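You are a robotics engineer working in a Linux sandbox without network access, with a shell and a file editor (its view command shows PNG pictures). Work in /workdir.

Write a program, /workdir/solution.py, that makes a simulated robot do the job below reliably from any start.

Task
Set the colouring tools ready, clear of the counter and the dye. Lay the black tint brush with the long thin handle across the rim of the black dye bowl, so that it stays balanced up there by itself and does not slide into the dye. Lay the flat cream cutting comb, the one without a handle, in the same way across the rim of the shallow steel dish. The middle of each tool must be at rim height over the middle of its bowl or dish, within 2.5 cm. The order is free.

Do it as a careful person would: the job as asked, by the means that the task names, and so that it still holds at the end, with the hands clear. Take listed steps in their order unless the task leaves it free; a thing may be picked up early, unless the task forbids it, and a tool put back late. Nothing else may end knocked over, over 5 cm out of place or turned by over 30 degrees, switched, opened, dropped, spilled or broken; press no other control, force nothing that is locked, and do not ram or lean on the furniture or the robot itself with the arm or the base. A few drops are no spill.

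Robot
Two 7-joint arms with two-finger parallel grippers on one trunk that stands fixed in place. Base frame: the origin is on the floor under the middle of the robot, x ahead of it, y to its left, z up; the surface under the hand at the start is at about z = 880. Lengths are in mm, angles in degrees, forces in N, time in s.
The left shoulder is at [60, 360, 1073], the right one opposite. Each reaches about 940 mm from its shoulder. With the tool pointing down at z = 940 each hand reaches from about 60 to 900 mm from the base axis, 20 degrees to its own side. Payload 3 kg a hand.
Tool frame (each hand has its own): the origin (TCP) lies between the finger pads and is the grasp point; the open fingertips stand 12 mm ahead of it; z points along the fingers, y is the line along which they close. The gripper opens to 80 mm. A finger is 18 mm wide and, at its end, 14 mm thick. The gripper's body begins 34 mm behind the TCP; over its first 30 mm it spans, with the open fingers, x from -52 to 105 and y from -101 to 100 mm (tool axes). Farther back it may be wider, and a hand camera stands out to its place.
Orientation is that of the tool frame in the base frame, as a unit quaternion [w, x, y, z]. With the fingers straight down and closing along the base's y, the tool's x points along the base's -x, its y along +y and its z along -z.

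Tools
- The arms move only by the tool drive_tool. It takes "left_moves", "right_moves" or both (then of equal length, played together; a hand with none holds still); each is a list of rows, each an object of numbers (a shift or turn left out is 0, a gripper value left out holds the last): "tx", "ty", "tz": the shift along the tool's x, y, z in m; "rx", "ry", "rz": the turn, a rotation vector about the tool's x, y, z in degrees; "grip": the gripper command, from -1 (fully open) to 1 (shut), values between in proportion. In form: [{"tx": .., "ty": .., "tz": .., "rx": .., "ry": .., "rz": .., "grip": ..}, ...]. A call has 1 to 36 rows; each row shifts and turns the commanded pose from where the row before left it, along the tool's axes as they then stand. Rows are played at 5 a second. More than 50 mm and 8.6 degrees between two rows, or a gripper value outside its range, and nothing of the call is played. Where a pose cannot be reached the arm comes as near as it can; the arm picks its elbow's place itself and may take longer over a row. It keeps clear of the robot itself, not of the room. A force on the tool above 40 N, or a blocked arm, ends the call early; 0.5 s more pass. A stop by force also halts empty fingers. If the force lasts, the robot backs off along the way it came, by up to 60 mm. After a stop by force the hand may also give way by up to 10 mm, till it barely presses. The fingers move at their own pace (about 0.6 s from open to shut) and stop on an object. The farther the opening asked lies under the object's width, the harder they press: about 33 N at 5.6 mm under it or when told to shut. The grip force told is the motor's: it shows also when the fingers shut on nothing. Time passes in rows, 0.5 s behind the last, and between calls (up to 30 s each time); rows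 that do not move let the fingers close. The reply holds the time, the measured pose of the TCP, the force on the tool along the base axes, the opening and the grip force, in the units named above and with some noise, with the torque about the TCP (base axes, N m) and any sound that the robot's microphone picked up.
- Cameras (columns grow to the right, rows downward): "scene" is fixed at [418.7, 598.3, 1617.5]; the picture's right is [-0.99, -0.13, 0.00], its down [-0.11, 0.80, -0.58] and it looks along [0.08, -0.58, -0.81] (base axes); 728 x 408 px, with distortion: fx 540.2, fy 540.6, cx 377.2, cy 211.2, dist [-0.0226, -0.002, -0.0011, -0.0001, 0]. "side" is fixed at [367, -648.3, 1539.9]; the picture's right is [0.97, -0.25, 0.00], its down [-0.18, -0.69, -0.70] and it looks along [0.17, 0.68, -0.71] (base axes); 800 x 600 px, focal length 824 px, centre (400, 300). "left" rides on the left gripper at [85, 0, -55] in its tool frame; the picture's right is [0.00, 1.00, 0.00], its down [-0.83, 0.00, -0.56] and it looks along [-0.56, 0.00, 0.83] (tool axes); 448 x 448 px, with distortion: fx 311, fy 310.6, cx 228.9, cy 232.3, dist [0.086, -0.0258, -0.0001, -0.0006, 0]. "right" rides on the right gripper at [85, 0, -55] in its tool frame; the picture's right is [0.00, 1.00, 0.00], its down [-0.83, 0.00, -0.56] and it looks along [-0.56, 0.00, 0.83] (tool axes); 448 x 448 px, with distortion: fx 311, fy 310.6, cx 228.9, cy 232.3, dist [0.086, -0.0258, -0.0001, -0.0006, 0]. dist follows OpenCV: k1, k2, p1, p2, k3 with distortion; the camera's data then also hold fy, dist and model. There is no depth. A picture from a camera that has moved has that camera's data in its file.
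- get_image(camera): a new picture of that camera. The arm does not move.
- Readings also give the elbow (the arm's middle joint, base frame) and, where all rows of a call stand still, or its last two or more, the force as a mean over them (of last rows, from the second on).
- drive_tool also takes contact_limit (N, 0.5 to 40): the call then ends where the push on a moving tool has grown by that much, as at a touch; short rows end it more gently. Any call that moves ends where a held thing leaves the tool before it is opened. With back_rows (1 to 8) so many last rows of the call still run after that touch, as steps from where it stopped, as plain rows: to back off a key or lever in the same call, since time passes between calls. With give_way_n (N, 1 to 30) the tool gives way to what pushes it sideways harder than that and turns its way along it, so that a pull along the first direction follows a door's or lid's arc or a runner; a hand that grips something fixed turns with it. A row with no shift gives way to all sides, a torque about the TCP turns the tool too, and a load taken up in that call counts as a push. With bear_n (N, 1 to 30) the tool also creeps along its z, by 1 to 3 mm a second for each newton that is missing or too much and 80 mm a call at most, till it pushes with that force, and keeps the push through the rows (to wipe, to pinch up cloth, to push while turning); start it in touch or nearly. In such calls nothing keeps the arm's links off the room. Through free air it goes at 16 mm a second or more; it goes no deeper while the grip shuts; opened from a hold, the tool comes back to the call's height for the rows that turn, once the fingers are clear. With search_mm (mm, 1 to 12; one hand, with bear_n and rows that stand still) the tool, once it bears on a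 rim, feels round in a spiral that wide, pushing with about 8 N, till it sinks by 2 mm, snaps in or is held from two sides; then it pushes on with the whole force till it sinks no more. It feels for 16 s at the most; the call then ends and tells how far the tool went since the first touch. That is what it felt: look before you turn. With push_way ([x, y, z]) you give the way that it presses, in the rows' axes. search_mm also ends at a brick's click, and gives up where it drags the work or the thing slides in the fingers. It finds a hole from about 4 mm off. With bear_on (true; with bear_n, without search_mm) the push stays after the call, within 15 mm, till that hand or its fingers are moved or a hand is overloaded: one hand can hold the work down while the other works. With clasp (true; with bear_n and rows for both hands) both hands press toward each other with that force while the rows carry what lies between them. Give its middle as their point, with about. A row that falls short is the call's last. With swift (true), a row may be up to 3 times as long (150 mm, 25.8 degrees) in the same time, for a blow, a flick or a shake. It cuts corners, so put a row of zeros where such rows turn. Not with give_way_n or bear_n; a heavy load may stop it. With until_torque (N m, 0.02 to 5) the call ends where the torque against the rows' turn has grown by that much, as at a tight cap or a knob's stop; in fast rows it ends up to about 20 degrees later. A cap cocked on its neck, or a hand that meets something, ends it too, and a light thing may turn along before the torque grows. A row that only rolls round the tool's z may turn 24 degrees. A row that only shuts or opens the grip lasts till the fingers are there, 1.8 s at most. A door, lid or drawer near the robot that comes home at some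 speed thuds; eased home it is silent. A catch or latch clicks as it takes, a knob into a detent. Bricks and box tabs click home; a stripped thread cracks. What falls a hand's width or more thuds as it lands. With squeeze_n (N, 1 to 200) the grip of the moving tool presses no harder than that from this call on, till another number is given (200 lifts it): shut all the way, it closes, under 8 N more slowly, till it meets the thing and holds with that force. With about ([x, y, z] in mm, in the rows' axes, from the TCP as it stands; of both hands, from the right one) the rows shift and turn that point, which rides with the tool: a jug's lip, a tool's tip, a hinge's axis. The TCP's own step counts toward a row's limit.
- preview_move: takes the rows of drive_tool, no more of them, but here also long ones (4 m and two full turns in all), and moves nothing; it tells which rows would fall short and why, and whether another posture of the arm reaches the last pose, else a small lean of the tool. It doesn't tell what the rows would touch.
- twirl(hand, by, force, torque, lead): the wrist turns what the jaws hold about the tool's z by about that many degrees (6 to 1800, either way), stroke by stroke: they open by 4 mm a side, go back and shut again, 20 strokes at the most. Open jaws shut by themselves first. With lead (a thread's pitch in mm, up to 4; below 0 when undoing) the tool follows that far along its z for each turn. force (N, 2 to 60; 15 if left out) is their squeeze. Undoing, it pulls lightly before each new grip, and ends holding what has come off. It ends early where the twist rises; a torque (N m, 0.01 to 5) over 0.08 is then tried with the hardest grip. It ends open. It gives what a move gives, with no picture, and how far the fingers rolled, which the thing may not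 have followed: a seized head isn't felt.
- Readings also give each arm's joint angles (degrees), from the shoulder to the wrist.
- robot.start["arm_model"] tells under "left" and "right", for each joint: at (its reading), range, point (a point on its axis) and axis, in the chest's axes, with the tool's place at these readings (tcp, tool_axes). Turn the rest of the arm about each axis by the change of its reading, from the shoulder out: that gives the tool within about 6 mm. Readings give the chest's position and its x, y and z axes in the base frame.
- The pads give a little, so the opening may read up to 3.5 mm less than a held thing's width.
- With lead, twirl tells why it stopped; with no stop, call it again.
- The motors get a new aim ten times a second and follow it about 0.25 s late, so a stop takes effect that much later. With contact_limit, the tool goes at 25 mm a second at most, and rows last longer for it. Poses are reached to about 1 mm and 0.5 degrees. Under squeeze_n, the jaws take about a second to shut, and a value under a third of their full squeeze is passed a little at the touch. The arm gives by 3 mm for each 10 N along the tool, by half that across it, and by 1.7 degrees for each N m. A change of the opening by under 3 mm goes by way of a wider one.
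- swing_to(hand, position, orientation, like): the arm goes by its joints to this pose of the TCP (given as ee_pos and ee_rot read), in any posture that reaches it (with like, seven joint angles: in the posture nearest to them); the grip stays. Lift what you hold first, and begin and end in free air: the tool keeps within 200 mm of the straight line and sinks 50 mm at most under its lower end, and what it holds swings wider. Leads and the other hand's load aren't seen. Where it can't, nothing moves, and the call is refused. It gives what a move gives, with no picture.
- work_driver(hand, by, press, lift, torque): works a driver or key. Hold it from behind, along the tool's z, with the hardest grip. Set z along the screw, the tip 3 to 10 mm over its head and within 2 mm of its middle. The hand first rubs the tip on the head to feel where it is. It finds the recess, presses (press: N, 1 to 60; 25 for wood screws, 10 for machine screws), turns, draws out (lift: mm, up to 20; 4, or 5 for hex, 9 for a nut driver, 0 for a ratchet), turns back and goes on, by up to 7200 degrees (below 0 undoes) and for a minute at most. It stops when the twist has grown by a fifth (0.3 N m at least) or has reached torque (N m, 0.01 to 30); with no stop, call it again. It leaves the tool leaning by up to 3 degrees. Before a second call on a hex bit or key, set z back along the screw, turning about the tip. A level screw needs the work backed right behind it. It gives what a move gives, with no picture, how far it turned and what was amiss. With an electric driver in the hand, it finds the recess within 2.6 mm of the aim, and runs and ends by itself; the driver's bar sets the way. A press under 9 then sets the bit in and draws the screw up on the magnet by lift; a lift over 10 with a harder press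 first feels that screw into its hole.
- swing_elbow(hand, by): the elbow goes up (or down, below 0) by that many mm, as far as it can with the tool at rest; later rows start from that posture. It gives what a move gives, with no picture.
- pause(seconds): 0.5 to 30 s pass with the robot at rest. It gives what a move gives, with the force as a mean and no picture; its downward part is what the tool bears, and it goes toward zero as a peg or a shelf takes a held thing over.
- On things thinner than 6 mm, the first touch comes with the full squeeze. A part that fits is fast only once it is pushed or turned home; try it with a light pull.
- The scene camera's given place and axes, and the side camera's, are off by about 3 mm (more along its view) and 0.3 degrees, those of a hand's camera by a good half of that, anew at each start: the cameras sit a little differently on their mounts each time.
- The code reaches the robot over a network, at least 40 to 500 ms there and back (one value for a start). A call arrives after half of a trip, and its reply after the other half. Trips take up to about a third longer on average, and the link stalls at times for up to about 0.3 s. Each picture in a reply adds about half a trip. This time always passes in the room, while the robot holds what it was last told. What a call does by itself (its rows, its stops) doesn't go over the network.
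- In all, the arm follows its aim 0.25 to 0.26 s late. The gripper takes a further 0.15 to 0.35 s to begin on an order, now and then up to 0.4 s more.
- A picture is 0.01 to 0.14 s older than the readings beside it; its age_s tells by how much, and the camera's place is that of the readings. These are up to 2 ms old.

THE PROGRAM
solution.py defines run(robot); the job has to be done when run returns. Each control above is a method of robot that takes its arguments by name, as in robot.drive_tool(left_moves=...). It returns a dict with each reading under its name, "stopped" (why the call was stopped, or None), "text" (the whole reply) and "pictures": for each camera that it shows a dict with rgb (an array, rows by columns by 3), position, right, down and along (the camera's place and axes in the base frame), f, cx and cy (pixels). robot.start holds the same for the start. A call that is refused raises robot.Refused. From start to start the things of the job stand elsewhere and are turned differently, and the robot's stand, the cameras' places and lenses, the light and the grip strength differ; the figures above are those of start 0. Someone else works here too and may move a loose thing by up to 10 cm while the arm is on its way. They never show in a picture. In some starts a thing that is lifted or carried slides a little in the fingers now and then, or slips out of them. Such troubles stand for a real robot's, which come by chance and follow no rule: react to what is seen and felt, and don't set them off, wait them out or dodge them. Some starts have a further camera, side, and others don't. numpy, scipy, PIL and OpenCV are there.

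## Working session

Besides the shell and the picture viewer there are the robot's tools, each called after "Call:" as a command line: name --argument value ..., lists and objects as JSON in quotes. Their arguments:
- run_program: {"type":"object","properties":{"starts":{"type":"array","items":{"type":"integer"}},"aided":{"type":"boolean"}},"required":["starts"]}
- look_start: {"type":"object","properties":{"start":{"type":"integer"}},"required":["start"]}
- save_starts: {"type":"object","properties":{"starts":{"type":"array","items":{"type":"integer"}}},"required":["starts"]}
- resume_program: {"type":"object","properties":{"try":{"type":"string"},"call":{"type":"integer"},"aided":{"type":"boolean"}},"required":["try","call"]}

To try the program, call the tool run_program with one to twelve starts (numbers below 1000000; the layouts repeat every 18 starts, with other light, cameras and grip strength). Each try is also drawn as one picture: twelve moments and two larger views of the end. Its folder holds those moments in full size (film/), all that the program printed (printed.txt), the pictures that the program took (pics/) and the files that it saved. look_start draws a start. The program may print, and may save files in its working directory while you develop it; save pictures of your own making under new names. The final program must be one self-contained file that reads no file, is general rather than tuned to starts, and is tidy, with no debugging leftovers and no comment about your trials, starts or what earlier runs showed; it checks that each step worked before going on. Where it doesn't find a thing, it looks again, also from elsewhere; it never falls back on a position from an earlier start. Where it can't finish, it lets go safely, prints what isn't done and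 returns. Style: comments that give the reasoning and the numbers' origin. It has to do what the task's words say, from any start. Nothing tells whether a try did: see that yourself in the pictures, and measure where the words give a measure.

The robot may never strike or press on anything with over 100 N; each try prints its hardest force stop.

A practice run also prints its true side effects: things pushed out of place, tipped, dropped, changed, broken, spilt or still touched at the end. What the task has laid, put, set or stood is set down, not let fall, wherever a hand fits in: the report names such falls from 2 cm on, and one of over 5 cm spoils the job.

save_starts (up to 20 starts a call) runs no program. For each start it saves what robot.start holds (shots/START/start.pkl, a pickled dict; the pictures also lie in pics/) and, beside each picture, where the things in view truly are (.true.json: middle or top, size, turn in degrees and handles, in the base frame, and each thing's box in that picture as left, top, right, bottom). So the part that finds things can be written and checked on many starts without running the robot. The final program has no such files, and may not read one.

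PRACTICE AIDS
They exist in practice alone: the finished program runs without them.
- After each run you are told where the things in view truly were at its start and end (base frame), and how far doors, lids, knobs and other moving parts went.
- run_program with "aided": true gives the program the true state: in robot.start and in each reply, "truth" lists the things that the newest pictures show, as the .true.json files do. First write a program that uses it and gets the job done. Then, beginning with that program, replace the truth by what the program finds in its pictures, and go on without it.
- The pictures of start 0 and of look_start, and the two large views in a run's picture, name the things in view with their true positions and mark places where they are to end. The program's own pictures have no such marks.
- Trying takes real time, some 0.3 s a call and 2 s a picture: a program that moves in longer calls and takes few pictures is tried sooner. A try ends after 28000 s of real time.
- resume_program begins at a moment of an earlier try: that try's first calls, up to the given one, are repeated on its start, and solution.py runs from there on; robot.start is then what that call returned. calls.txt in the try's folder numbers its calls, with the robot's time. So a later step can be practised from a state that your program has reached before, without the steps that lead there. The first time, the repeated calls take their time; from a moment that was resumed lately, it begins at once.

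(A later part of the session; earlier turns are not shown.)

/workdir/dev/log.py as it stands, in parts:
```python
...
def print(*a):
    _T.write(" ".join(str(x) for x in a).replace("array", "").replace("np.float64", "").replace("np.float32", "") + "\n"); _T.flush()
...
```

```bash
cd /workdir && cat dev/p4_do.py; cat dev/log.py; cat dev/data.py; cat dev/u.py
```

```text
class Setback(Exception):
    """A step did not work; the job goes on from a fresh look."""


class Arm:
    def __init__(self, robot, name):
        self.robot, self.name, self.side = robot, name, 1 if name == "left" else -1
        self.shoulder = np.add(robot.start["chest position"], robot.start["arm_model"][name]["point"][0])
        self.aim = np.zeros(5)
        self.read(robot.start)
        self.aim = self.pose()

    def read(self, reply):
        w, x, y, z = reply[self.name + "_ee_rot"]
        self.position = np.array(reply[self.name + "_ee_pos"], float)
        self.axes = Rotation.from_quat([x, y, z, w]).as_matrix()
        self.opening = reply[self.name + "_grip_width"]

    def pose(self):
        yaw = np.degrees(np.arctan2(-self.axes[0, 1], self.axes[1, 1]))
        yaw += 360 * np.round((self.aim[3] - yaw) / 360)
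        return np.r_[self.position, yaw, np.degrees(np.arcsin(self.axes[2, 0]))]

    def rows_to(self, poses, step):
        rows = []
        for pose in poses:
            pose = np.array(pose, float)
            change = pose - self.aim
            count = int(max(np.linalg.norm(change[:3]) / step, np.linalg.norm(change[3:]) / 6)) + 1
            for _ in range(count):
                axes = hand_axes(*self.aim[3:])
                self.aim = self.aim + change / count
                shift = axes.T @ change[:3] / count / 1000
                turn = Rotation.from_matrix(axes.T @ hand_axes(*self.aim[3:])).as_rotvec(degrees=True)
                rows.append(dict(zip(("tx", "ty", "tz", "rx", "ry", "rz"), map(float, (*shift, *turn)))))
        return rows

    def play(self, rows, **options):
        for first in range(0, len(rows), 36):
            reply = self.robot.drive_tool(**{self.name + "_moves": rows[first:first + 36]}, **options)
            self.read(reply)
            if reply["stopped"]:
                self.aim = self.pose()
                return reply["stopped"]
        return None

    def move(self, *poses, step=30, opening=None):
        rows = self.rows_to(poses, step)
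        if opening is not None:
            rows[0]["grip"] = float(1 - opening / 40)
        for _ in range(3):
            stopped = self.play(rows)
            if stopped:
                raise Setback(f"the {self.name} arm was stopped: {stopped}")
            off = Rotation.from_matrix(self.axes.T @ hand_axes(*self.aim[3:])).as_rotvec(degrees=True)
            miss = self.aim[:3] - self.position
            if np.linalg.norm(miss) < 4 and np.linalg.norm(off) < 1.5:
                return
            if np.linalg.norm(miss) > 25 or np.linalg.norm(off) > 8:
                break
            rows = [dict(zip(("tx", "ty", "tz", "rx", "ry", "rz"), map(float, (*self.axes.T @ miss / 1000, *off))))]
        self.aim = self.pose()
        raise Setback(f"the {self.name} arm fell short")

    def raised(self, by):
        return self.aim + [0, 0, by, 0, 0]

    def set_opening(self, opening):
        self.play([{"grip": float(1 - opening / 40)}, {}])

    def look(self):
        data = self.robot.get_image(camera=self.name)["pictures"][self.name]
        return Picture(data, (self.position, self.axes, self.opening))


JOBS = ((COMB, DISH), (BRUSH, BOWL))
SURVEY_Z = 1210
GLIDE_Z = COUNTER_Z + 130


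def locate(pictures, thing, near, span, base_z, heading=None):
    """The best matches for a thing that stands on the height base_z, within span of near."""
    origin = np.r_[near[:2], base_z + thing.level]
    if thing.round:
        angles = [0]
    else:
        angles = np.arange(0, thing.period, 2.5) if heading is None else heading + np.arange(-10, 11, 2.5)
    places = []
    for _, position, angle in match(pictures, thing, origin, np.eye(3), span, angles, 2.0):
        fine = [0] if thing.round else angle + np.arange(-2, 2.1, 0.5)
        score, position, angle = match(pictures, thing, position, np.eye(3), (5, 5), fine, 0.7)[0]
        places.append(Place(thing, np.r_[position[:2], origin[2] if thing.round else base_z], angle, score))
    return sorted(places, key=lambda place: -place.score)


class Job:
    def __init__(self, robot):
        self.robot = robot
        self.arms = [Arm(robot, "left"), Arm(robot, "right")]
        self.room = None

    def move_both(self, poses):
        rows = [arm.rows_to([pose], 35) for arm, pose in zip(self.arms, poses)]
        count = max(map(len, rows))
        reply = self.robot.drive_tool(**{arm.name + "_moves": r + [{}] * (count - len(r)) for arm, r in zip(self.arms, rows)})
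        for arm in self.arms:
            arm.read(reply)
            if reply["stopped"]:
                arm.aim = arm.pose()
        if reply["stopped"]:
            raise Setback(f"the arms were stopped: {reply['stopped']}")

    def survey(self, x=550):
        self.move_both([np.r_[arm.aim[:2], SURVEY_Z, arm.aim[3:]] for arm in self.arms])
        rows = [[], []]
        for k in range(6):
            self.move_both([(x, 380 - 70 * k, SURVEY_Z, 0, 5), (x, -30 - 70 * k, SURVEY_Z, 0, 5)])
            for arm, row in zip(self.arms, rows):
                row.append(arm.look())
        self.move_both([(480, 400 * arm.side, SURVEY_Z, 0, 0) for arm in self.arms])
        pictures = rows[0] + rows[1]
        room = Room([pair for row in rows for pair in zip(row, row[1:])])
        for thing in (BOWL, DISH, BRUSH, COMB):
            found = locate(pictures, thing, (720, 0), (320, 520), COUNTER_Z)
            found = [p for p in found if room.inland[room.cells(p.position[:2])] > 15]
            if thing.round:
                found = [p for p in found if all(np.linalg.norm((p.position - q.position)[:2]) > 100 for q in room.places.values())]
            else:
                vessel = dict(JOBS)[thing]
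                if vessel in room.places:
                    rim = room.places[vessel].position
                    found += locate(pictures, thing, rim, (60, 60), rim[2])[:1]
            found.sort(key=lambda place: -place.score)
            true = TRUE(thing)
            near = [p for p in found if np.linalg.norm(p.position - true.position) < 10]
            room.places[thing] = near[0] if near else true
        room.map_clutter()
        self.room = room

    def offset(self, tool, vessel):
        return np.linalg.norm(self.room.places[tool].position - self.room.places[vessel].position)

    def glide(self, arm, goal):
        """Bring the empty hand to a pose above the low things, round the tall ones."""
        low = min(arm.aim[2], goal[2])
        carrier = Carrier(arm, goal[4], arm.opening)
        path = plan_path(self.room, carrier, arm.aim[:4], np.r_[goal[:2], low, goal[3]])
        if path is None:
            raise Setback(f"no clear way for the {arm.name} hand")
        along = np.r_[0, np.cumsum(np.linalg.norm(np.diff(path, axis=0), axis=1) + 1e-6)]
        share = along / along[-1]
        poses = [np.r_[s[:2], arm.aim[2] + t * (goal[2] - arm.aim[2]), s[3], arm.aim[4] + t * (goal[4] - arm.aim[4])]
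                 for s, t in zip(path[1:], share[1:])]
        arm.move(*poses)

    def park(self, arm):
        self.glide(arm, (480, 400 * arm.side, SURVEY_Z, 0, 0))

    def other(self, arm):
        return self.arms[arm is self.arms[0]]

    def stand_by(self, arm, target, keep_off, x=460):
        y = arm.side * (max(arm.side * point[1] for point in keep_off) + 330)
        ahead = np.subtract(target, (x, y, SURVEY_Z))
        yaw = np.degrees(np.arctan2(ahead[1], ahead[0]))
        tilt = 36 - np.degrees(np.arctan2(np.hypot(*ahead[:2]) + 85, 35 - ahead[2]))
        arm.move((x, y, SURVEY_Z, yaw, tilt))

    def touch_down(self, arm, depth, limit, step):
        rows = arm.rows_to([arm.raised(-depth)], step) + arm.rows_to([arm.raised(0.8)], 1)
        stopped = arm.play(rows, contact_limit=limit, back_rows=1)
        arm.aim = arm.pose()
        return stopped

    def pick(self, grip, state):
        arm, tool, room = grip.arm, grip.tool, self.room
        carrier = grip.carrier(False)
        arm.set_opening(grip.opening)
        self.glide(arm, carrier.pose(state + [0, 0, 110, 0]))
        old = room.places[tool]
        new = locate([arm.look()], tool, old.position, (20, 20), old.position[2], old.heading)[0]
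        print("look 110", np.round(new.position, 1), new.heading, round(new.score, 2))
        if new.score < 0.4 or np.linalg.norm(new.position - old.position) > 12:
            raise Setback(f"the {tool.name} is no longer where it was")
        room.places[tool] = new
        state = np.r_[new.position, state[3] + new.heading - old.heading]
        arm.move(carrier.pose(state + [0, 0, 14, 0]), step=20)
        near = locate([arm.look()], tool, new.position, (20, 20), new.position[2], new.heading)[0]
        print("look 14", np.round(near.position, 1), near.heading, round(near.score, 2))
        if near.score < 0.4 or np.linalg.norm(near.position - new.position) > 12:
            raise Setback(f"the {tool.name} is no longer where it was")
        self.touch_down(arm, 20, 4, 1.5)
        gap = arm.position[2] - grip.tcp[2] - state[2]
        print("gap", round(gap, 1))
        if gap > 3:
            raise Setback(f"a finger came down on something beside the {tool.name}")
        arm.play([{"grip": 1}, {}])
        grip.tcp[2] = arm.position[2] - state[2]
        if abs(arm.opening - grip.width) > 5:
            raise Setback(f"the fingers did not close on the {tool.name}")
        return state

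    def lay(self, grip, state, goal, vessel):
        arm, tool, room = grip.arm, grip.tool, self.room
        watcher = self.other(arm)
        carrier = grip.carrier(True)
        arm.move(carrier.pose(state + [0, 0, 15, 0]), step=8)
        arm.look()
        path = plan_path(room, carrier, state, goal + [0, 0, 13, 0], (tool, vessel), True)
        if path is None:
            raise Setback(f"no clear way for the {tool.name}")
        arm.move(*[carrier.pose(s) for s in path], step=20)
        self.stand_by(watcher, goal[:3], [arm.position, goal])
        arm.look()
        watcher.look()
        new = TRUE(vessel)
        if np.linalg.norm(new.position - goal[:3]) > 10:
            print("VESSEL MOVED", new.position)
            room.places[vessel] = new
            state = goal
            cost, goal = grip.best_lay(room, [new.position], (tool, vessel), goal[3])
            path = plan_path(room, carrier, state, goal + [0, 0, 13, 0], (tool, vessel), True)
            arm.move(*[carrier.pose(s) for s in path], step=20)
            watcher.look()
        stopped = self.touch_down(arm, 17, 1.5, 0.6)
        print("lowered", bool(stopped), round(arm.position[2] - grip.tcp[2], 1))
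        arm.look()
        watcher.look()
        arm.set_opening(grip.width + 14)
        arm.move(arm.raised(RETREAT), step=12)
        arm.look()
        room.places[tool] = Place(tool, goal[:3], goal[3] - grip.flip)

    def transfer(self, tool, vessel):
        plans = plan_grips(self.room, self.arms, tool, [self.room.places[vessel].position], (tool, vessel))
        if not plans:
            raise Setback(f"no clear grip on the {tool.name}")
        cost, grip, pick, lay = plans[0]
        print("plan", round(cost, 1), grip.arm.name, grip.site, grip.flip, grip.tilt, pick, lay)
        watcher = self.other(grip.arm)
        try:
            self.stand_by(watcher, lay[:3], [grip.carrier(False).pose(s) for s in (pick, lay)] + [lay])
            watcher.look()
            self.lay(grip, self.pick(grip, pick), lay, vessel)
        except Setback as setback:
            print(setback)
            grip.arm.move(grip.arm.raised(3))
            grip.arm.set_opening(grip.opening)
            grip.arm.move(grip.arm.raised(max(COUNTER_Z + 90 - grip.arm.aim[2], 0)))
        self.park(watcher)
        self.park(grip.arm)

    def run(self):
        for _ in range(6):
            try:
                self.survey()
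                todo = [job for job in JOBS if all(t in self.room.places for t in job) and self.offset(*job) > 18]
                if not todo:
                    return
                self.transfer(*todo[0])
            except Setback as setback:
                print(setback)


def run(robot):
    Job(robot).run()


# ---- development logging ----
import pickle, builtins, traceback, time
_L = []; _T = open("log.txt", "w")
def print(*a):
    _T.write(" ".join(str(x) for x in a).replace("array", "").replace("np.float64", "").replace("np.float32", "") + "\n"); _T.flush()
class _Proxy:
    def __init__(s, r): s.r = r; s.start = r.start; s.Refused = r.Refused; s.n = 0; s.truth = {}; s.t = 0
    def __getattr__(s, name):
        def call(**k):
            rep = getattr(s.r, name)(**k); s.n += 1; s.t = rep.get("time", s.t)
            _L.append((s.n, name, k, dict(rep)))
            if name == "drive_tool":
                h = [h for h in ("left", "right") if h + "_moves" in k]
                if len(h) == 1 or rep["stopped"]:
                    h = h[0]
                    extra = [l for l in rep["text"].split("\n") if not l.startswith(("left", "right", "chest", "time", "stop", "stops"))]
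                    print(f"   #{s.n} t{s.t} {h} n{len(k[h+'_moves'])}", rep[h + "_ee_pos"], "F", rep[h + "_ft_force"], "w", rep[h + "_grip_width"], rep[h + "_grasp_force"], "q7", rep[h + "_joint angles"][6], (rep["stopped"] or "").split("; the comm")[0].replace("the force on the tool changed by as much as was asked", "TOUCH")[:90], extra or "")
            for t in rep.get("truth", []):
                if t["name"] in ("lid", "handled comb") or "size" not in t: continue
                v = np.array(t["centre"] + [t["yaw"], t["tilt"]])
                if t["name"] in s.truth and np.abs(s.truth[t["name"]] - v).max() > 2.5: print(f"   TRUTH #{s.n}", t["name"], v)
                elif t["name"] in s.truth: continue
                s.truth[t["name"]] = v
            return rep
        return call
def TRUE(thing):
    v = _P[0].truth[{BRUSH: "tint brush", COMB: "cutting comb", BOWL: "tint bowl", DISH: "coin dish"}[thing]]
    return Place(thing, (v[0], v[1], COUNTER_Z + thing.height if thing.round else v[2] - (4 if thing is BRUSH else 2)), v[3])
_P = []
_run = run
def run(robot):
    t = time.time()
    _P.append(_Proxy(robot))
    try: _run(_P[0])
    except Exception: print(traceback.format_exc()); raise
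    finally: pickle.dump((dict(robot.start), _L), open("log.pkl", "wb")); print("real time", time.time() - t)
# collects pictures with truth and arm state from logs
import sys,pickle,glob,numpy as np
from scipy.spatial.transform import Rotation
NM={'tint brush':'brush','cutting comb':'comb','tint bowl':'bowl','coin dish':'dish'}
def shots(d):
    start,L=pickle.load(open(d+'/log.pkl','rb')); last=start; T={}; out=[]
    for n,name,k,r in L:
        if 'left_ee_pos' in r: last=r
        for t in r.get('truth',[]):
            if t['name'] in NM: T[NM[t['name']]]=np.array(t['centre']+[t['yaw'],t['tilt']])
        if name=='get_image':
            H={}
            for h in('left','right'):
                w,x,y,z=last[h+'_ee_rot']; H[h]=(np.array(last[h+'_ee_pos']),Rotation.from_quat([x,y,z,w]).as_matrix(),last[h+'_grip_width'])
            out.append(dict(n=n,cam=k['camera'],data=r['pictures'][k['camera']],hands=H,T=dict(T),run=d))
    return out
def surveys(d):
    S=[s for s in shots(d) if s['cam'] in s['hands'] and abs(s['hands'][s['cam']][0][2]-1210)<6 and abs(s['hands'][s['cam']][1][0,1])<.03 and s['hands'][s['cam']][1][2,0]>0.03]
    return [S[i:i+12] for i in range(0,len(S)-11,12)]
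import numpy as np, cv2, pickle, json, glob
def project(cam,P):
    d=np.asarray(P,float)-cam['position']; z=d@cam['along']; x=d@cam['right']/z; y=d@cam['down']/z
    k=cam.get('dist',np.zeros(5)); r2=x*x+y*y; g=1+k[0]*r2+k[1]*r2*r2+k[4]*r2**3
    xd=x*g+2*k[2]*x*y+k[3]*(r2+2*x*x); yd=y*g+k[2]*(r2+2*y*y)+2*k[3]*x*y
    return np.stack([cam['f']*xd+cam['cx'],cam.get('fy',cam['f'])*yd+cam['cy']],-1)
def survey(d):
    L=pickle.load(open(d+'/log.pkl','rb'))
    V={'left':[],'right':[]}; T={}
    for tag,c,r in L:
        if tag=='survey':
            V[c].append(r['pictures'][c])
            for t in r.get('truth',[]): T[t['name']+('' if t['name'] not in('lid','handled comb') else str(t['centre'][1]))]=t
    return V,T
def tile(ims,n):
    h=max(i.shape[0] for i in ims); w=max(i.shape[1] for i in ims)
    o=[]
    for i in ims:
        if i.ndim==2: i=np.dstack([i]*3)
        o.append(cv2.copyMakeBorder(i.astype('u1'),0,h-i.shape[0],0,w-i.shape[1],0))
    while len(o)%n: o.append(np.zeros_like(o[0]))
    return np.vstack([np.hstack(o[i:i+n]) for i in range(0,len(o),n)])
def show(ims,n,name='v/z.png'): cv2.imwrite('/workdir/'+name,tile(ims,n)[...,::-1])
def calls(d): return pickle.load(open(d+'/log.pkl','rb'))[1]
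def pic(L,n):
    e=[e for e in L if e[0]==n][0]; return e[3]['pictures'][e[2]['camera']]
```

View /workdir/start0/pics/000_scene.png

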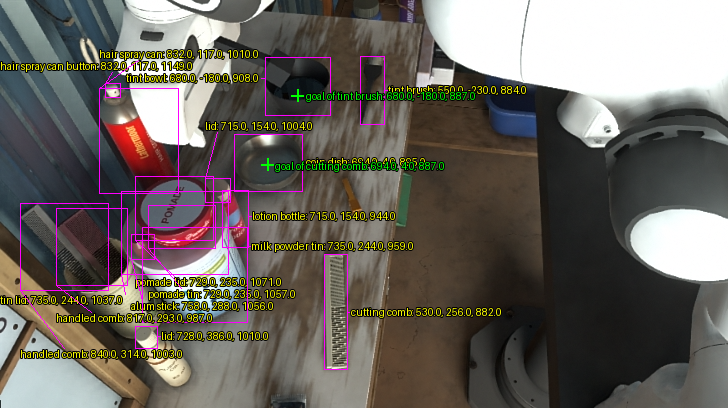

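```bash
cd /workdir && ls runs; ls runs/006_start26; cat runs/006_start26/log.txt; cat dev/t7.py; cat dev/t2.py; cat dev/t4.py
```

```text
002_start0
003_start18
003_start19
003_start20
003_start21
003_start22
003_start23
004_start18
004_start25
005_start18
006_start26
006_start27
006_start28
006_start29
006_start30
006_start31
007_start18
007_start32
007_start33
007_start34
007_start35
007_start36
007_start37
007_start38
007_start39
007_start40
calls.txt
film
film.png
log.pkl
log.txt
pics
printed.txt
solution.py
plan 0.8 left 45 180 0 [600. 258. 880. -78.] [ 680.  -10.  911. -150.]
   #21 t49.8 right n10 [460.0, -339.7, 1210.0] F [0.3, -0.3, 0.2] w 79.9 0.0 q7 -55.9  
   #23 t52.0 left n2 [480.0, 400.8, 1208.6] F [0.5, -0.5, 0.4] w 53.1 0.0 q7 -0.6  
   #24 t55.7 left n14 [590.4, 302.4, 1001.9] F [0.0, 0.4, 0.0] w 53.1 0.0 q7 -72.5  
look 110 [602.  261.3 880. ] 102.0 0.8
   #26 t58.3 left n5 [591.7, 306.5, 905.2] F [-0.2, 0.2, 0.5] w 53.1 0.0 q7 -75.8  
look 14 [601.3 262.  880. ] 102.0 0.85
   #28 t63.0 left n15 [592.5, 305.3, 892.4] F [-0.3, 0.7, 0.7] w 53.1 0.0 q7 -76.1  ['a touch in row 12; it went on from row 15']
gap 0.4
   #29 t64.8 left n2 [592.4, 305.3, 892.7] F [0.4, -0.7, -0.3] w 28.2 21.7 q7 -76.1  
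   #30 t66.2 left n2 [592.5, 305.5, 908.4] F [-0.6, -0.5, -0.5] w 28.2 21.5 q7 -75.4  
   TRUTH #30 cutting comb [603. 258. 898. -78.   0.]
   #32 t73.4 left n26 [718.3, 12.9, 937.8] F [-0.3, -0.6, 0.0] w 28.2 21.9 q7 -120.7  
   TRUTH #32 cutting comb [ 676.  -12.  923. -150.    4.]
   #33 t74.5 right n1 [459.9, -339.9, 1209.9] F [-0.6, -0.3, 0.6] w 79.9 0.1 q7 -55.7  
   #36 t80.3 left n30 [718.6, 12.2, 931.7] F [0.3, -0.4, -0.3] w 28.2 22.0 q7 -121.0  ['a touch in row 15; it went on from row 30']
   TRUTH #36 cutting comb [ 676.  -12.  917. -150.    4.]
lowered False 919.0
   #39 t82.9 left n2 [718.7, 12.2, 931.8] F [-0.8, -0.6, 0.2] w 43.0 0.0 q7 -121.0  
   TRUTH #39 cutting comb [ 677.  -12.  913. -150.    0.]
   #40 t84.8 left n5 [718.2, 13.9, 981.6] F [-0.3, 0.3, -0.9] w 43.0 0.0 q7 -121.1  
   #42 t88.2 right n10 [479.9, -400.1, 1209.4] F [0.4, -0.3, 0.4] w 79.9 0.1 q7 -3.8  
   #43 t95.2 left n26 [479.4, 401.7, 1208.9] F [0.5, 1.1, 0.4] w 43.0 0.1 q7 -1.1  
plan 0.2 right 60 180 0 [ 600.  -230.   880.    90.5] [ 728.  -181.3  936.    90. ]
   #64 t144.6 left n10 [460.1, 150.1, 1209.1] F [0.1, -0.1, -0.1] w 43.0 0.0 q7 -26.9  
   #66 t146.8 right n2 [480.1, -400.7, 1210.0] F [-0.4, 0.0, 0.3] w 61.9 0.0 q7 -4.8  
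   #67 t150.8 right n16 [602.2, -290.8, 1003.4] F [-0.8, 0.4, -0.5] w 61.9 0.1 q7 -83.2  
look 110 [ 602.  -230.6  880. ] 270.0 0.81
   #69 t153.6 right n5 [604.1, -291.9, 906.7] F [0.1, 0.0, 0.0] w 61.9 0.1 q7 -82.6  
look 14 [ 602.6 -229.9  880. ] 268.5 0.69
   #71 t158.3 right n15 [604.2, -291.7, 893.7] F [-0.6, 0.0, -0.5] w 61.9 0.0 q7 -82.8  ['a touch in row 12; it went on from row 15']
gap 1.7
   #72 t160.5 right n2 [604.2, -291.7, 893.7] F [0.0, 0.2, -0.7] w 37.4 21.7 q7 -82.8  
   TRUTH #72 tint brush [ 603. -229.  884.  -89.    0.]
   #73 t161.8 right n2 [602.3, -290.7, 908.3] F [-0.4, 0.4, -0.4] w 37.4 22.2 q7 -82.6  
   TRUTH #73 tint brush [ 601. -228.  898.  -89.    0.]
   #75 t165.3 right n10 [728.0, -241.2, 962.1] F [-0.4, -0.2, 0.5] w 37.4 22.1 q7 -79.4  
   TRUTH #75 tint brush [ 727. -179.  953.  -89.    0.]
   #76 t166.4 left n1 [459.8, 150.1, 1209.3] F [-0.1, -0.3, -0.3] w 43.0 0.1 q7 -26.8  
   #79 t174.1 right n30 [728.1, -241.6, 950.2] F [0.1, -0.3, 0.4] w 37.4 21.8 q7 -79.4  ['a touch in row 25; it went on from row 30']
   TRUTH #79 tint brush [ 727. -179.  941.  -89.    0.]
lowered False 936.5
   #82 t176.9 right n2 [728.1, -241.6, 950.3] F [-0.5, -0.5, 0.4] w 52.7 0.0 q7 -79.4  
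   #83 t178.8 right n5 [727.9, -242.0, 1000.3] F [-0.8, -0.3, 0.1] w 52.7 0.1 q7 -79.4  
   #85 t182.5 left n10 [479.2, 400.4, 1210.5] F [0.2, 0.7, 0.0] w 43.0 0.1 q7 -0.1  
   #86 t186.4 right n15 [478.9, -401.0, 1207.7] F [-0.2, -0.5, -0.5] w 52.7 0.0 q7 -3.5  
real time 312.2222545146942
import sys,time; sys.path.insert(0,'dev')
from data import *
import u
exec(''.join(open(f'dev/{f}.py').read() for f in('p1_see','p2_room')))
def mk(d,w=80):
    y=d['right']; x=-0.827*d['down']-0.5621*d['along']; z=np.cross(x,y); R=np.stack([x,y,z],1)
    return Picture(d,(d['position']-R@[85,0,-55],R,w))
TH={'brush':BRUSH,'comb':COMB,'bowl':BOWL,'dish':DISH}
def get(spec):
    d,k=spec.split(':'); d='runs/'+d
    if '003_' in d:
        V,T=u.survey(d); return [[mk(p) for p in V[c]] for c in V],{NM[k]:np.array(t['centre']+[t['yaw'],t['tilt']]) for k,t in T.items() if k in NM}
    S=surveys(d); s=sum([S[int(i)] for i in k.split(',')],[])
    return [[Picture(x['data'],x['hands'][c]) for x in s if x['cam']==c] for c in('left','right')],s[-1]['T']
def pairs(cams): return [(a,b) for row in cams for a,b in zip(row,row[1:]) if np.linalg.norm(a.position-b.position)<90]
_refine=refine; ALL=[]
def refine(c,p,l):
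    r=_refine(c,p,l); ALL.append(r); return r
def report(spec,room,T):
    o=spec
    for n,th in TH.items():
        t=T[n]; p=room.places.get(th)
        def false(q):
            d=(q.position-t[:3])@turn_z(t[3]); return np.hypot(*d[:2])>20 if th.round else not(abs(d[0])<190 and abs(d[1])<45)
        f=max([q.score for q in ALL if q.thing is th and false(q)],default=0)
        if p is None: o+=f' | {n} NONE/{f:.2f}'; continue
        o+=' | %s %.2f/%.2f e%.0f'%(n,p.score,f,np.linalg.norm((p.position-t[:3])[:2]))
        if not th.round: o+=' z%.0f h%.0f'%(p.position[2]+(4 if th is BRUSH else 2)-t[2],(p.heading-t[3]+th.period/2)%th.period-th.period/2)+('R' if t[2]>900 else '')+(' p%.0f/%.0f'%(p.pitch,t[4]) if p.pitch or t[4]>1 else '')
    ALL.clear(); return o
if __name__=='__main__':
  for spec in sys.argv[1:]:
    cams,T=get(spec); t=time.time(); room=Room(pairs(cams)); room.find_things(cams,{})
    print(report(spec,room,T),'%.0fs'%(time.time()-t),flush=True)
import sys,time; sys.path.insert(0,'dev')
from u import survey,glob,show,json
exec(''.join(open(f'dev/{f}.py').read() for f in('p1_see','p2_room','p3_plan')))
def mk(d,w=80):
    y=d['right']; x=-0.827*d['down']-0.5621*d['along']; z=np.cross(x,y); R=np.stack([x,y,z],1)
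    return Picture(d,(d['position']-R@[85,0,-55],R,w))
NAMES={'tint brush':BRUSH,'cutting comb':COMB,'tint bowl':BOWL,'coin dish':DISH}
class A:
    def __init__(s,side): s.side=side; s.shoulder=np.array([60,360.*side,1073]); s.name='left' if side>0 else 'right'
arms=[A(1),A(-1)]
def draw(room):
    z=cv2.applyColorMap(np.clip(room.top*3,0,255).astype('u1'),cv2.COLORMAP_TURBO)[...,::-1].copy(); z[room.top<0]=255; z[(room.top<0)&(room.inland>0)]=220
    z=cv2.resize(z,None,fx=2,fy=2,interpolation=cv2.INTER_NEAREST)
    for p in room.places.values(): cv2.polylines(z,[cv2.convexHull(((p.hull(0)[:,:2]-room.CORNER[:2])/2)[:,::-1].astype('i4'))],True,(0,0,0))
    return z
def dots(z,room,P,c):
    for p in ((P.reshape(-1,3)[:,:2]-room.CORNER[:2])/2).astype(int):
        if 0<=p[0]<z.shape[0] and 0<=p[1]<z.shape[1]: z[p[0],p[1]]=c
if __name__=='__main__':
  out=[]
  # rooms by stand shift
  rooms={}
  for d in sorted(glob.glob('runs/003_*')):
    V,T=survey(d); P={c:[mk(p) for p in V[c]] for c in V}
    t=time.time(); room=Room([p for c in P for p in zip(P[c],P[c][1:])])
    for n,th in NAMES.items(): room.places[th]=Place(th,[*T[n]['centre'][:2],880+(th.height if th.round else 0)],T[n]['yaw'])
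    room.map_clutter(); rooms[d[-2:]]=(room,np.array(T['tint bowl']['centre'][:2]))
  print('room',time.time()-t)
  for s in [int(a) for a in sys.argv[1:]]:
    T={t['name']:t for f in glob.glob(f'shots/{s}/pics/*.true.json') for t in json.load(open(f))['things']}
    room,b0=rooms['20']; sh=np.array(T['tint bowl']['centre'][:2])-b0
    room.CORNER=Room.CORNER+[*sh,0]
    for n,th in NAMES.items(): room.places[th]=Place(th,[*T[n]['centre'][:2],880+(th.height if th.round else 0)],T[n]['yaw'])
    z=draw(room)
    for tool,ves in((COMB,DISH),(BRUSH,BOWL)):
        t=time.time(); pl=plan_grips(room,arms,tool,[room.places[ves].position],(tool,ves)); t1=time.time()
        if not pl: print(s,tool.name,'NONE'); continue
        c,g,pick,lay=pl[0]; car=g.carrier(True)
        path=plan_path(room,car,pick,lay+[0,0,20,0],(tool,ves),True)
        print(s,tool.name,len(pl),'cost %.1f'%c,g.arm.name,g.site,g.flip,g.tilt,'yaw',pick[3],lay[3],'clr %.0f %.0f'%(g.carrier(False).clearance(room,pick[None],(tool,))[0],car.clearance(room,lay[None],(tool,ves))[0]),'stretch %.0f'%np.linalg.norm(car.wrist(lay[None])-g.arm.shoulder),None if path is None else len(path),'%.1f %.1f s'%(t1-t,time.time()-t1))
        dots(z,room,car.carried([pick],car.points),(0,0,255)); dots(z,room,car.carried([lay],car.points),(0,150,0))
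        if path:
            for a,b in zip(path,path[1:]): dots(z,room,np.linspace(a,b,80)[:,:3],(255,0,255))
            for a in path[1:-1]: dots(z,room,car.carried([a],car.points),(255,120,255))
        room.places[tool]=Place(tool,lay[:3],lay[3]-g.flip)
    cv2.putText(z,str(s),(5,25),0,.8,(0,0,0),2); out.append(z[:,40:-40])
  show(out[:9],3)
import sys,time; sys.path.insert(0,'dev')
from data import *
from u import show
exec(''.join(open(f'dev/{f}.py').read() for f in('p1_see','p2_room','p3_plan')))
def P(s,mask=True,tool=None):
    p=Picture(s['data'],s['hands'][s['cam']])
    o=s['hands']['left' if s['cam']=='right' else 'right']
    if mask and o[0][2]<1100:
        for part in hand_parts(o[2]): p.hide(o[0]+part@o[1].T)
    if tool:
        t=s['T'][tool]; th=BRUSH if tool=='brush' else COMB
        q=th.points+th.normals/np.linalg.norm(th.normals,axis=1)[:,None]*-3
        for sel in ((q[:,0]<22),(q[:,0]>18)):
            p.hide(np.vstack([np.c_[q[sel],0*q[sel,0]+z]@turn_z(t[3]).T+t[:3] for z in(-4,4)]))
    return p
def grad(p,grid):
    plan,free=p.sample(p.log,grid); free=cv2.erode(free,np.ones((5,5),'u1')).astype('f4')
    plan=cv2.GaussianBlur(plan,(0,0),1.0).mean(2)
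    g=np.dstack([np.gradient(plan,axis=k) for k in(0,1)]); return g/np.sqrt((g*g).sum(2,keepdims=True)+.03**2)*free[...,None],free
def track(ref,cur,c,th):
    st=1.5; R=56; S=74
    a,b=np.meshgrid(*[np.arange(-R-S,R+S+1)*st]*2,indexing='ij'); grid=np.dstack([c[0]+a,c[1]+b,0*a+880+th.height])
    g0,f0=grad(ref,grid); g1,f1=grad(cur,grid)
    hull=np.vstack([np.c_[th.points[::10]*k+c[:2],np.full(36,z)] for k,z in((1.07,880+th.height),(.8,880))])
    m=(ref.covers([hull],grid.reshape(-1,3)).reshape(a.shape)*f0)[S:-S,S:-S].astype('f4'); t=g0[S:-S,S:-S]*m[...,None]
    mt=lambda A,B: cv2.matchTemplate(A.astype('f4'),B.astype('f4'),cv2.TM_CCORR)
    e=(t*t).sum(2); seen=mt(f1,e)/e.sum()
    sc=mt(g1,t)/np.sqrt(np.maximum(seen,.25)*e.sum()*np.maximum(mt((g1*g1).sum(2),m),.25*e.sum()))
    d=np.hypot(a,b)[R:-R,R:-R]
    return sc[d<6].max(),sc[d>15].max(),seen[S,S],cur.sample(cur.rgb,grid)[0]*(.4+.6*f1[...,None])
if __name__=='__main__':
  ims=[]
  for d in sorted(glob.glob('runs/006_*')):
    ids={x['n'] for v in surveys(d) for x in v}; S=[s for s in shots(d) if s['n'] not in ids]
    ref=None
    for i,s in enumerate(S):
        if s['hands'][s['cam']][0][2]<1150: continue
        o=s['hands']['left' if s['cam']=='right' else 'right']
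        if o[0][2]>1100: ref=s; continue
        if S[i-2]['cam']==s['cam'] and S[i-2] is not ref and S[i-2]['hands'][s['cam']][0][2]>1150: continue
        tool,v,th=('brush','bowl',BOWL) if o[2]>33 else ('comb','dish',DISH)
        c=s['T'][v]; row=''
        for nm,p in(('ref',P(ref)),('hover',P(s,1,tool)),('own',P(S[i-1],0,tool))):
            org=np.r_[c[:2],880+th.height]
            t=match([p],th,org,np.eye(3),(7,7),[0],1.0,.3)[0]; f=[x for x in match([p],th,org,np.eye(3),(110,110),[0],1.5,.3) if np.linalg.norm(x[1]-org)>15]
            row+=' %s %.2f/%.2f'%(nm,t[0],f[0][0])
        a,b,seen,im=track(P(ref),P(s,1,tool),c,th); ims.append(im)
        print(d[-2:],v,row,' track %.2f/%.2f seen %.2f'%(a,b,seen))
  show(ims,4)
```

```bash
cd /workdir && grep -h -B1 -A2 TOUCH runs/004_*/log.txt runs/005_*/log.txt runs/007_start18/log.txt runs/007_start33/log.txt | cut -c1-190 | head -90; cat dev/x2.py; python3 - <<'E'
import pickle
s,L=pickle.load(open('runs/004_start25/log.pkl','rb'))
for n,name,k,r in L:
    if r.get('stopped'): print(n, r['stopped'])
print([k for k in L[0][3]])
E
```

```text
   TRUTH #5 cutting comb [540. 172. 882. -77.   0.]
   #6 t10.6 left n8 [530.0, 255.5, 892.2] F [0.2, 0.3, 0.4] w 52.7 0.0 q7 -65.8 stopped in row 7 (left hand): TOUCH 
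   #7 t11.5 left n1 [530.1, 255.6, 892.2] F [-1.2, -0.5, -0.1] w 52.7 0.1 q7 -65.8  
   #8 t12.4 left n1 [529.9, 255.6, 893.1] F [1.0, 0.6, 0.5] w 52.7 0.0 q7 -65.8  
--
   TRUTH #24 hair clip [542.  47. 882. -65.   1.]
   #25 t48.0 left n9 [562.2, 99.1, 900.0] F [1.3, -0.6, 1.7] w 52.8 0.1 q7 -49.5 stopped in row 3 (left hand): TOUCH 
   #26 t48.9 left n1 [561.7, 99.9, 900.5] F [1.2, -0.3, 1.7] w 52.8 0.1 q7 -49.5  
gap 0.5 1
--
   #40 t81.2 left n4 [571.7, 103.3, 896.5] F [-0.4, 0.4, 0.6] w 52.4 0.1 q7 -46.5  
   #41 t83.3 left n9 [572.6, 103.7, 892.4] F [-0.4, -1.1, -0.2] w 52.4 0.0 q7 -46.3 stopped in row 7 (left hand): TOUCH 
   #42 t84.2 left n1 [572.8, 103.7, 893.2] F [-0.8, -0.8, 0.4] w 52.4 0.0 q7 -46.4  
   #43 t85.1 left n1 [572.6, 103.7, 894.3] F [0.1, 0.7, 0.9] w 52.4 0.0 q7 -46.4  
--
   #59 t119.0 left n4 [572.3, 101.3, 899.6] F [-0.8, -0.9, 0.0] w 53.0 0.0 q7 -38.0  
   #60 t121.2 left n9 [572.7, 100.8, 893.7] F [0.5, 0.7, 1.3] w 52.9 0.0 q7 -37.9 stopped in row 7 (left hand): TOUCH 
   #61 t122.1 left n1 [572.8, 100.9, 893.7] F [-0.3, 0.2, 0.2] w 53.1 0.0 q7 -37.9  
   #62 t123.0 left n1 [573.1, 101.0, 894.8] F [0.6, 0.1, -0.5] w 53.1 0.0 q7 -37.9  
--
   #78 t156.4 left n4 [573.6, 98.8, 899.9] F [-0.1, 0.2, 0.9] w 52.9 0.1 q7 -33.6  
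   #79 t158.5 left n9 [573.3, 99.5, 894.7] F [0.2, 0.2, -0.5] w 52.8 0.0 q7 -33.4 stopped in row 7 (left hand): TOUCH 
   #80 t159.4 left n1 [573.4, 99.4, 894.7] F [0.4, -0.7, 0.9] w 52.7 0.1 q7 -33.4  
   #81 t160.3 left n1 [574.2, 100.1, 895.5] F [0.3, -0.8, -0.6] w 52.7 0.1 q7 -33.5  
--
   #95 t192.9 left n4 [573.1, 104.1, 899.2] F [-0.1, -1.3, -0.7] w 53.0 0.0 q7 -58.2  
   #96 t194.7 left n8 [573.3, 103.9, 893.5] F [-0.2, -0.6, 0.3] w 53.0 0.1 q7 -58.3 stopped in row 6 (left hand): TOUCH 
   #97 t195.7 left n1 [573.3, 104.1, 894.5] F [0.1, 0.1, -0.3] w 53.0 0.1 q7 -58.2  
   #98 t196.6 left n1 [573.5, 103.1, 893.8] F [-0.4, 0.1, 0.0] w 53.0 0.0 q7 -58.1  
--
   #114 t231.1 left n4 [564.4, 131.6, 899.4] F [-0.2, 0.5, -0.2] w 53.0 0.1 q7 -34.1  
   #115 t232.9 left n9 [563.9, 131.0, 894.6] F [0.4, 0.0, 0.3] w 53.0 0.0 q7 -33.8 stopped in row 6 (left hand): TOUCH 
   #116 t233.8 left n1 [563.9, 131.1, 894.6] F [0.4, 0.4, 0.5] w 53.0 0.1 q7 -33.8  
   #117 t234.8 left n1 [563.8, 130.9, 895.7] F [0.1, 0.6, 0.6] w 53.0 0.0 q7 -33.9  
--
   #133 t269.8 left n4 [548.8, 179.1, 900.5] F [0.7, -0.7, -0.5] w 52.8 0.2 q7 -87.4  
   #134 t271.9 left n9 [549.7, 178.1, 894.8] F [0.1, -0.1, 0.4] w 52.8 0.0 q7 -87.9 stopped in row 7 (left hand): TOUCH 
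   #135 t272.9 left n1 [549.6, 178.0, 894.8] F [0.5, -0.6, 0.6] w 52.8 0.0 q7 -87.9  
   #136 t273.8 left n1 [549.7, 178.1, 895.7] F [0.5, 0.0, -0.2] w 52.8 0.1 q7 -87.8  
--
   #152 t310.3 right n4 [549.0, -291.7, 897.1] F [-0.1, 0.0, -0.1] w 61.8 0.1 q7 -83.2  
   #153 t312.4 right n9 [548.8, -290.8, 892.1] F [0.4, -0.3, -0.2] w 61.8 0.1 q7 -83.1 stopped in row 7 (right hand): TOUCH 
   #154 t313.3 right n1 [548.8, -290.7, 892.1] F [0.8, 0.2, -0.2] w 61.8 0.0 q7 -83.1  
   #155 t314.2 right n1 [548.8, -290.6, 893.3] F [0.2, -0.7, 0.3] w 61.8 0.0 q7 -83.1  
--
   #171 t347.5 right n4 [549.6, -290.7, 897.6] F [0.8, 0.5, 0.0] w 62.2 0.1 q7 -81.3  
   #172 t349.8 right n9 [549.2, -289.8, 892.5] F [-0.2, -0.2, 0.6] w 62.2 0.0 q7 -81.1 stopped in row 8 (right hand): TOUCH 
   #173 t350.9 right n2 [549.1, -289.7, 894.6] F [-0.7, -0.1, 0.0] w 62.2 0.1 q7 -81.1  
gap 2.1 1
--
   #187 t383.0 right n4 [548.5, -289.8, 898.8] F [-0.3, 0.7, 1.2] w 62.0 0.1 q7 -66.1  
   #188 t384.9 right n9 [548.9, -289.7, 893.8] F [-0.7, 0.8, 0.8] w 62.0 0.1 q7 -65.9 stopped in row 6 (right hand): TOUCH 
   #189 t385.8 right n1 [548.9, -289.6, 894.6] F [0.9, 0.0, 1.1] w 62.0 0.1 q7 -65.9  
gap 0.8 1
def run(robot):
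    job=Job(robot); L,R=job.arms
    job.move_both([np.r_[a.aim[:2],1210,0,0] for a in job.arms]); job.move_both([(480,400,1210,0,0),(480,-400,1210,0,0)])
    robot.get_image(camera='scene')
    for thing,arm,yaw,dx,z in ((DISH,L,-90,-25,30),(BOWL,R,90,0,30),(BRUSH,R,90,0,22),(COMB,L,-78,-15,22)):
        p=TRUE(thing).position; print('APPROACH',thing.name,p)
        try:
            arm.move((520,p[1],1120,yaw,0))
            for q in np.linspace((p[0]+dx-30,p[1],p[2]+z+150,yaw,0),(p[0]+dx,p[1],p[2]+z,yaw,0),7): arm.move(q)
            arm.play([{}]*5)
        except Setback as s: print(s)
        try:
            arm.move((520,p[1],1120,yaw,0),(480,400*arm.side,1210,0,0))
        except Setback as s: print(s)
30 stopped in row 7 (left hand): the force on the tool changed by as much as was asked; the commanded pose now lies on the row's line, as far along as the tool got
35 stopped in row 22 (left hand): the held thing left the tool; the commanded pose is now the measured one
69 stopped in row 8 (right hand): the force on the tool changed by as much as was asked; the commanded pose now lies on the row's line, as far along as the tool got
71 stopped in row 1 (right hand): the force on the tool passed its limit at 40 N (the readings are from after the stop); the commanded pose is now the measured one
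103 stopped in row 7 (right hand): the force on the tool changed by as much as was asked; the commanded pose now lies on the row's line, as far along as the tool got
104 stopped in row 4 (right hand): the force on the tool passed its limit at 40 N (the readings are from after the stop); the commanded pose is now the measured one
137 stopped in row 8 (right hand): the force on the tool changed by as much as was asked; the commanded pose now lies on the row's line, as far along as the tool got
['stopped', 'text', 'time', 'left_ee_pos', 'left_ee_rot', 'left_ft_force', 'left_torque', 'left_grip_width', 'left_grasp_force', 'left_joint angles', 'left_elbow', 'right_ee_pos', 'right_ee_rot', 'right_ft_force', 'right_torque', 'right_grip_width', 'right_grasp_force', 'right_joint angles', 'right_elbow', "left joints allow a turn about the tool's z of", "right joints allow a turn about the tool's z of", 'chest position', 'chest axes', 'truth', 'pictures']
```

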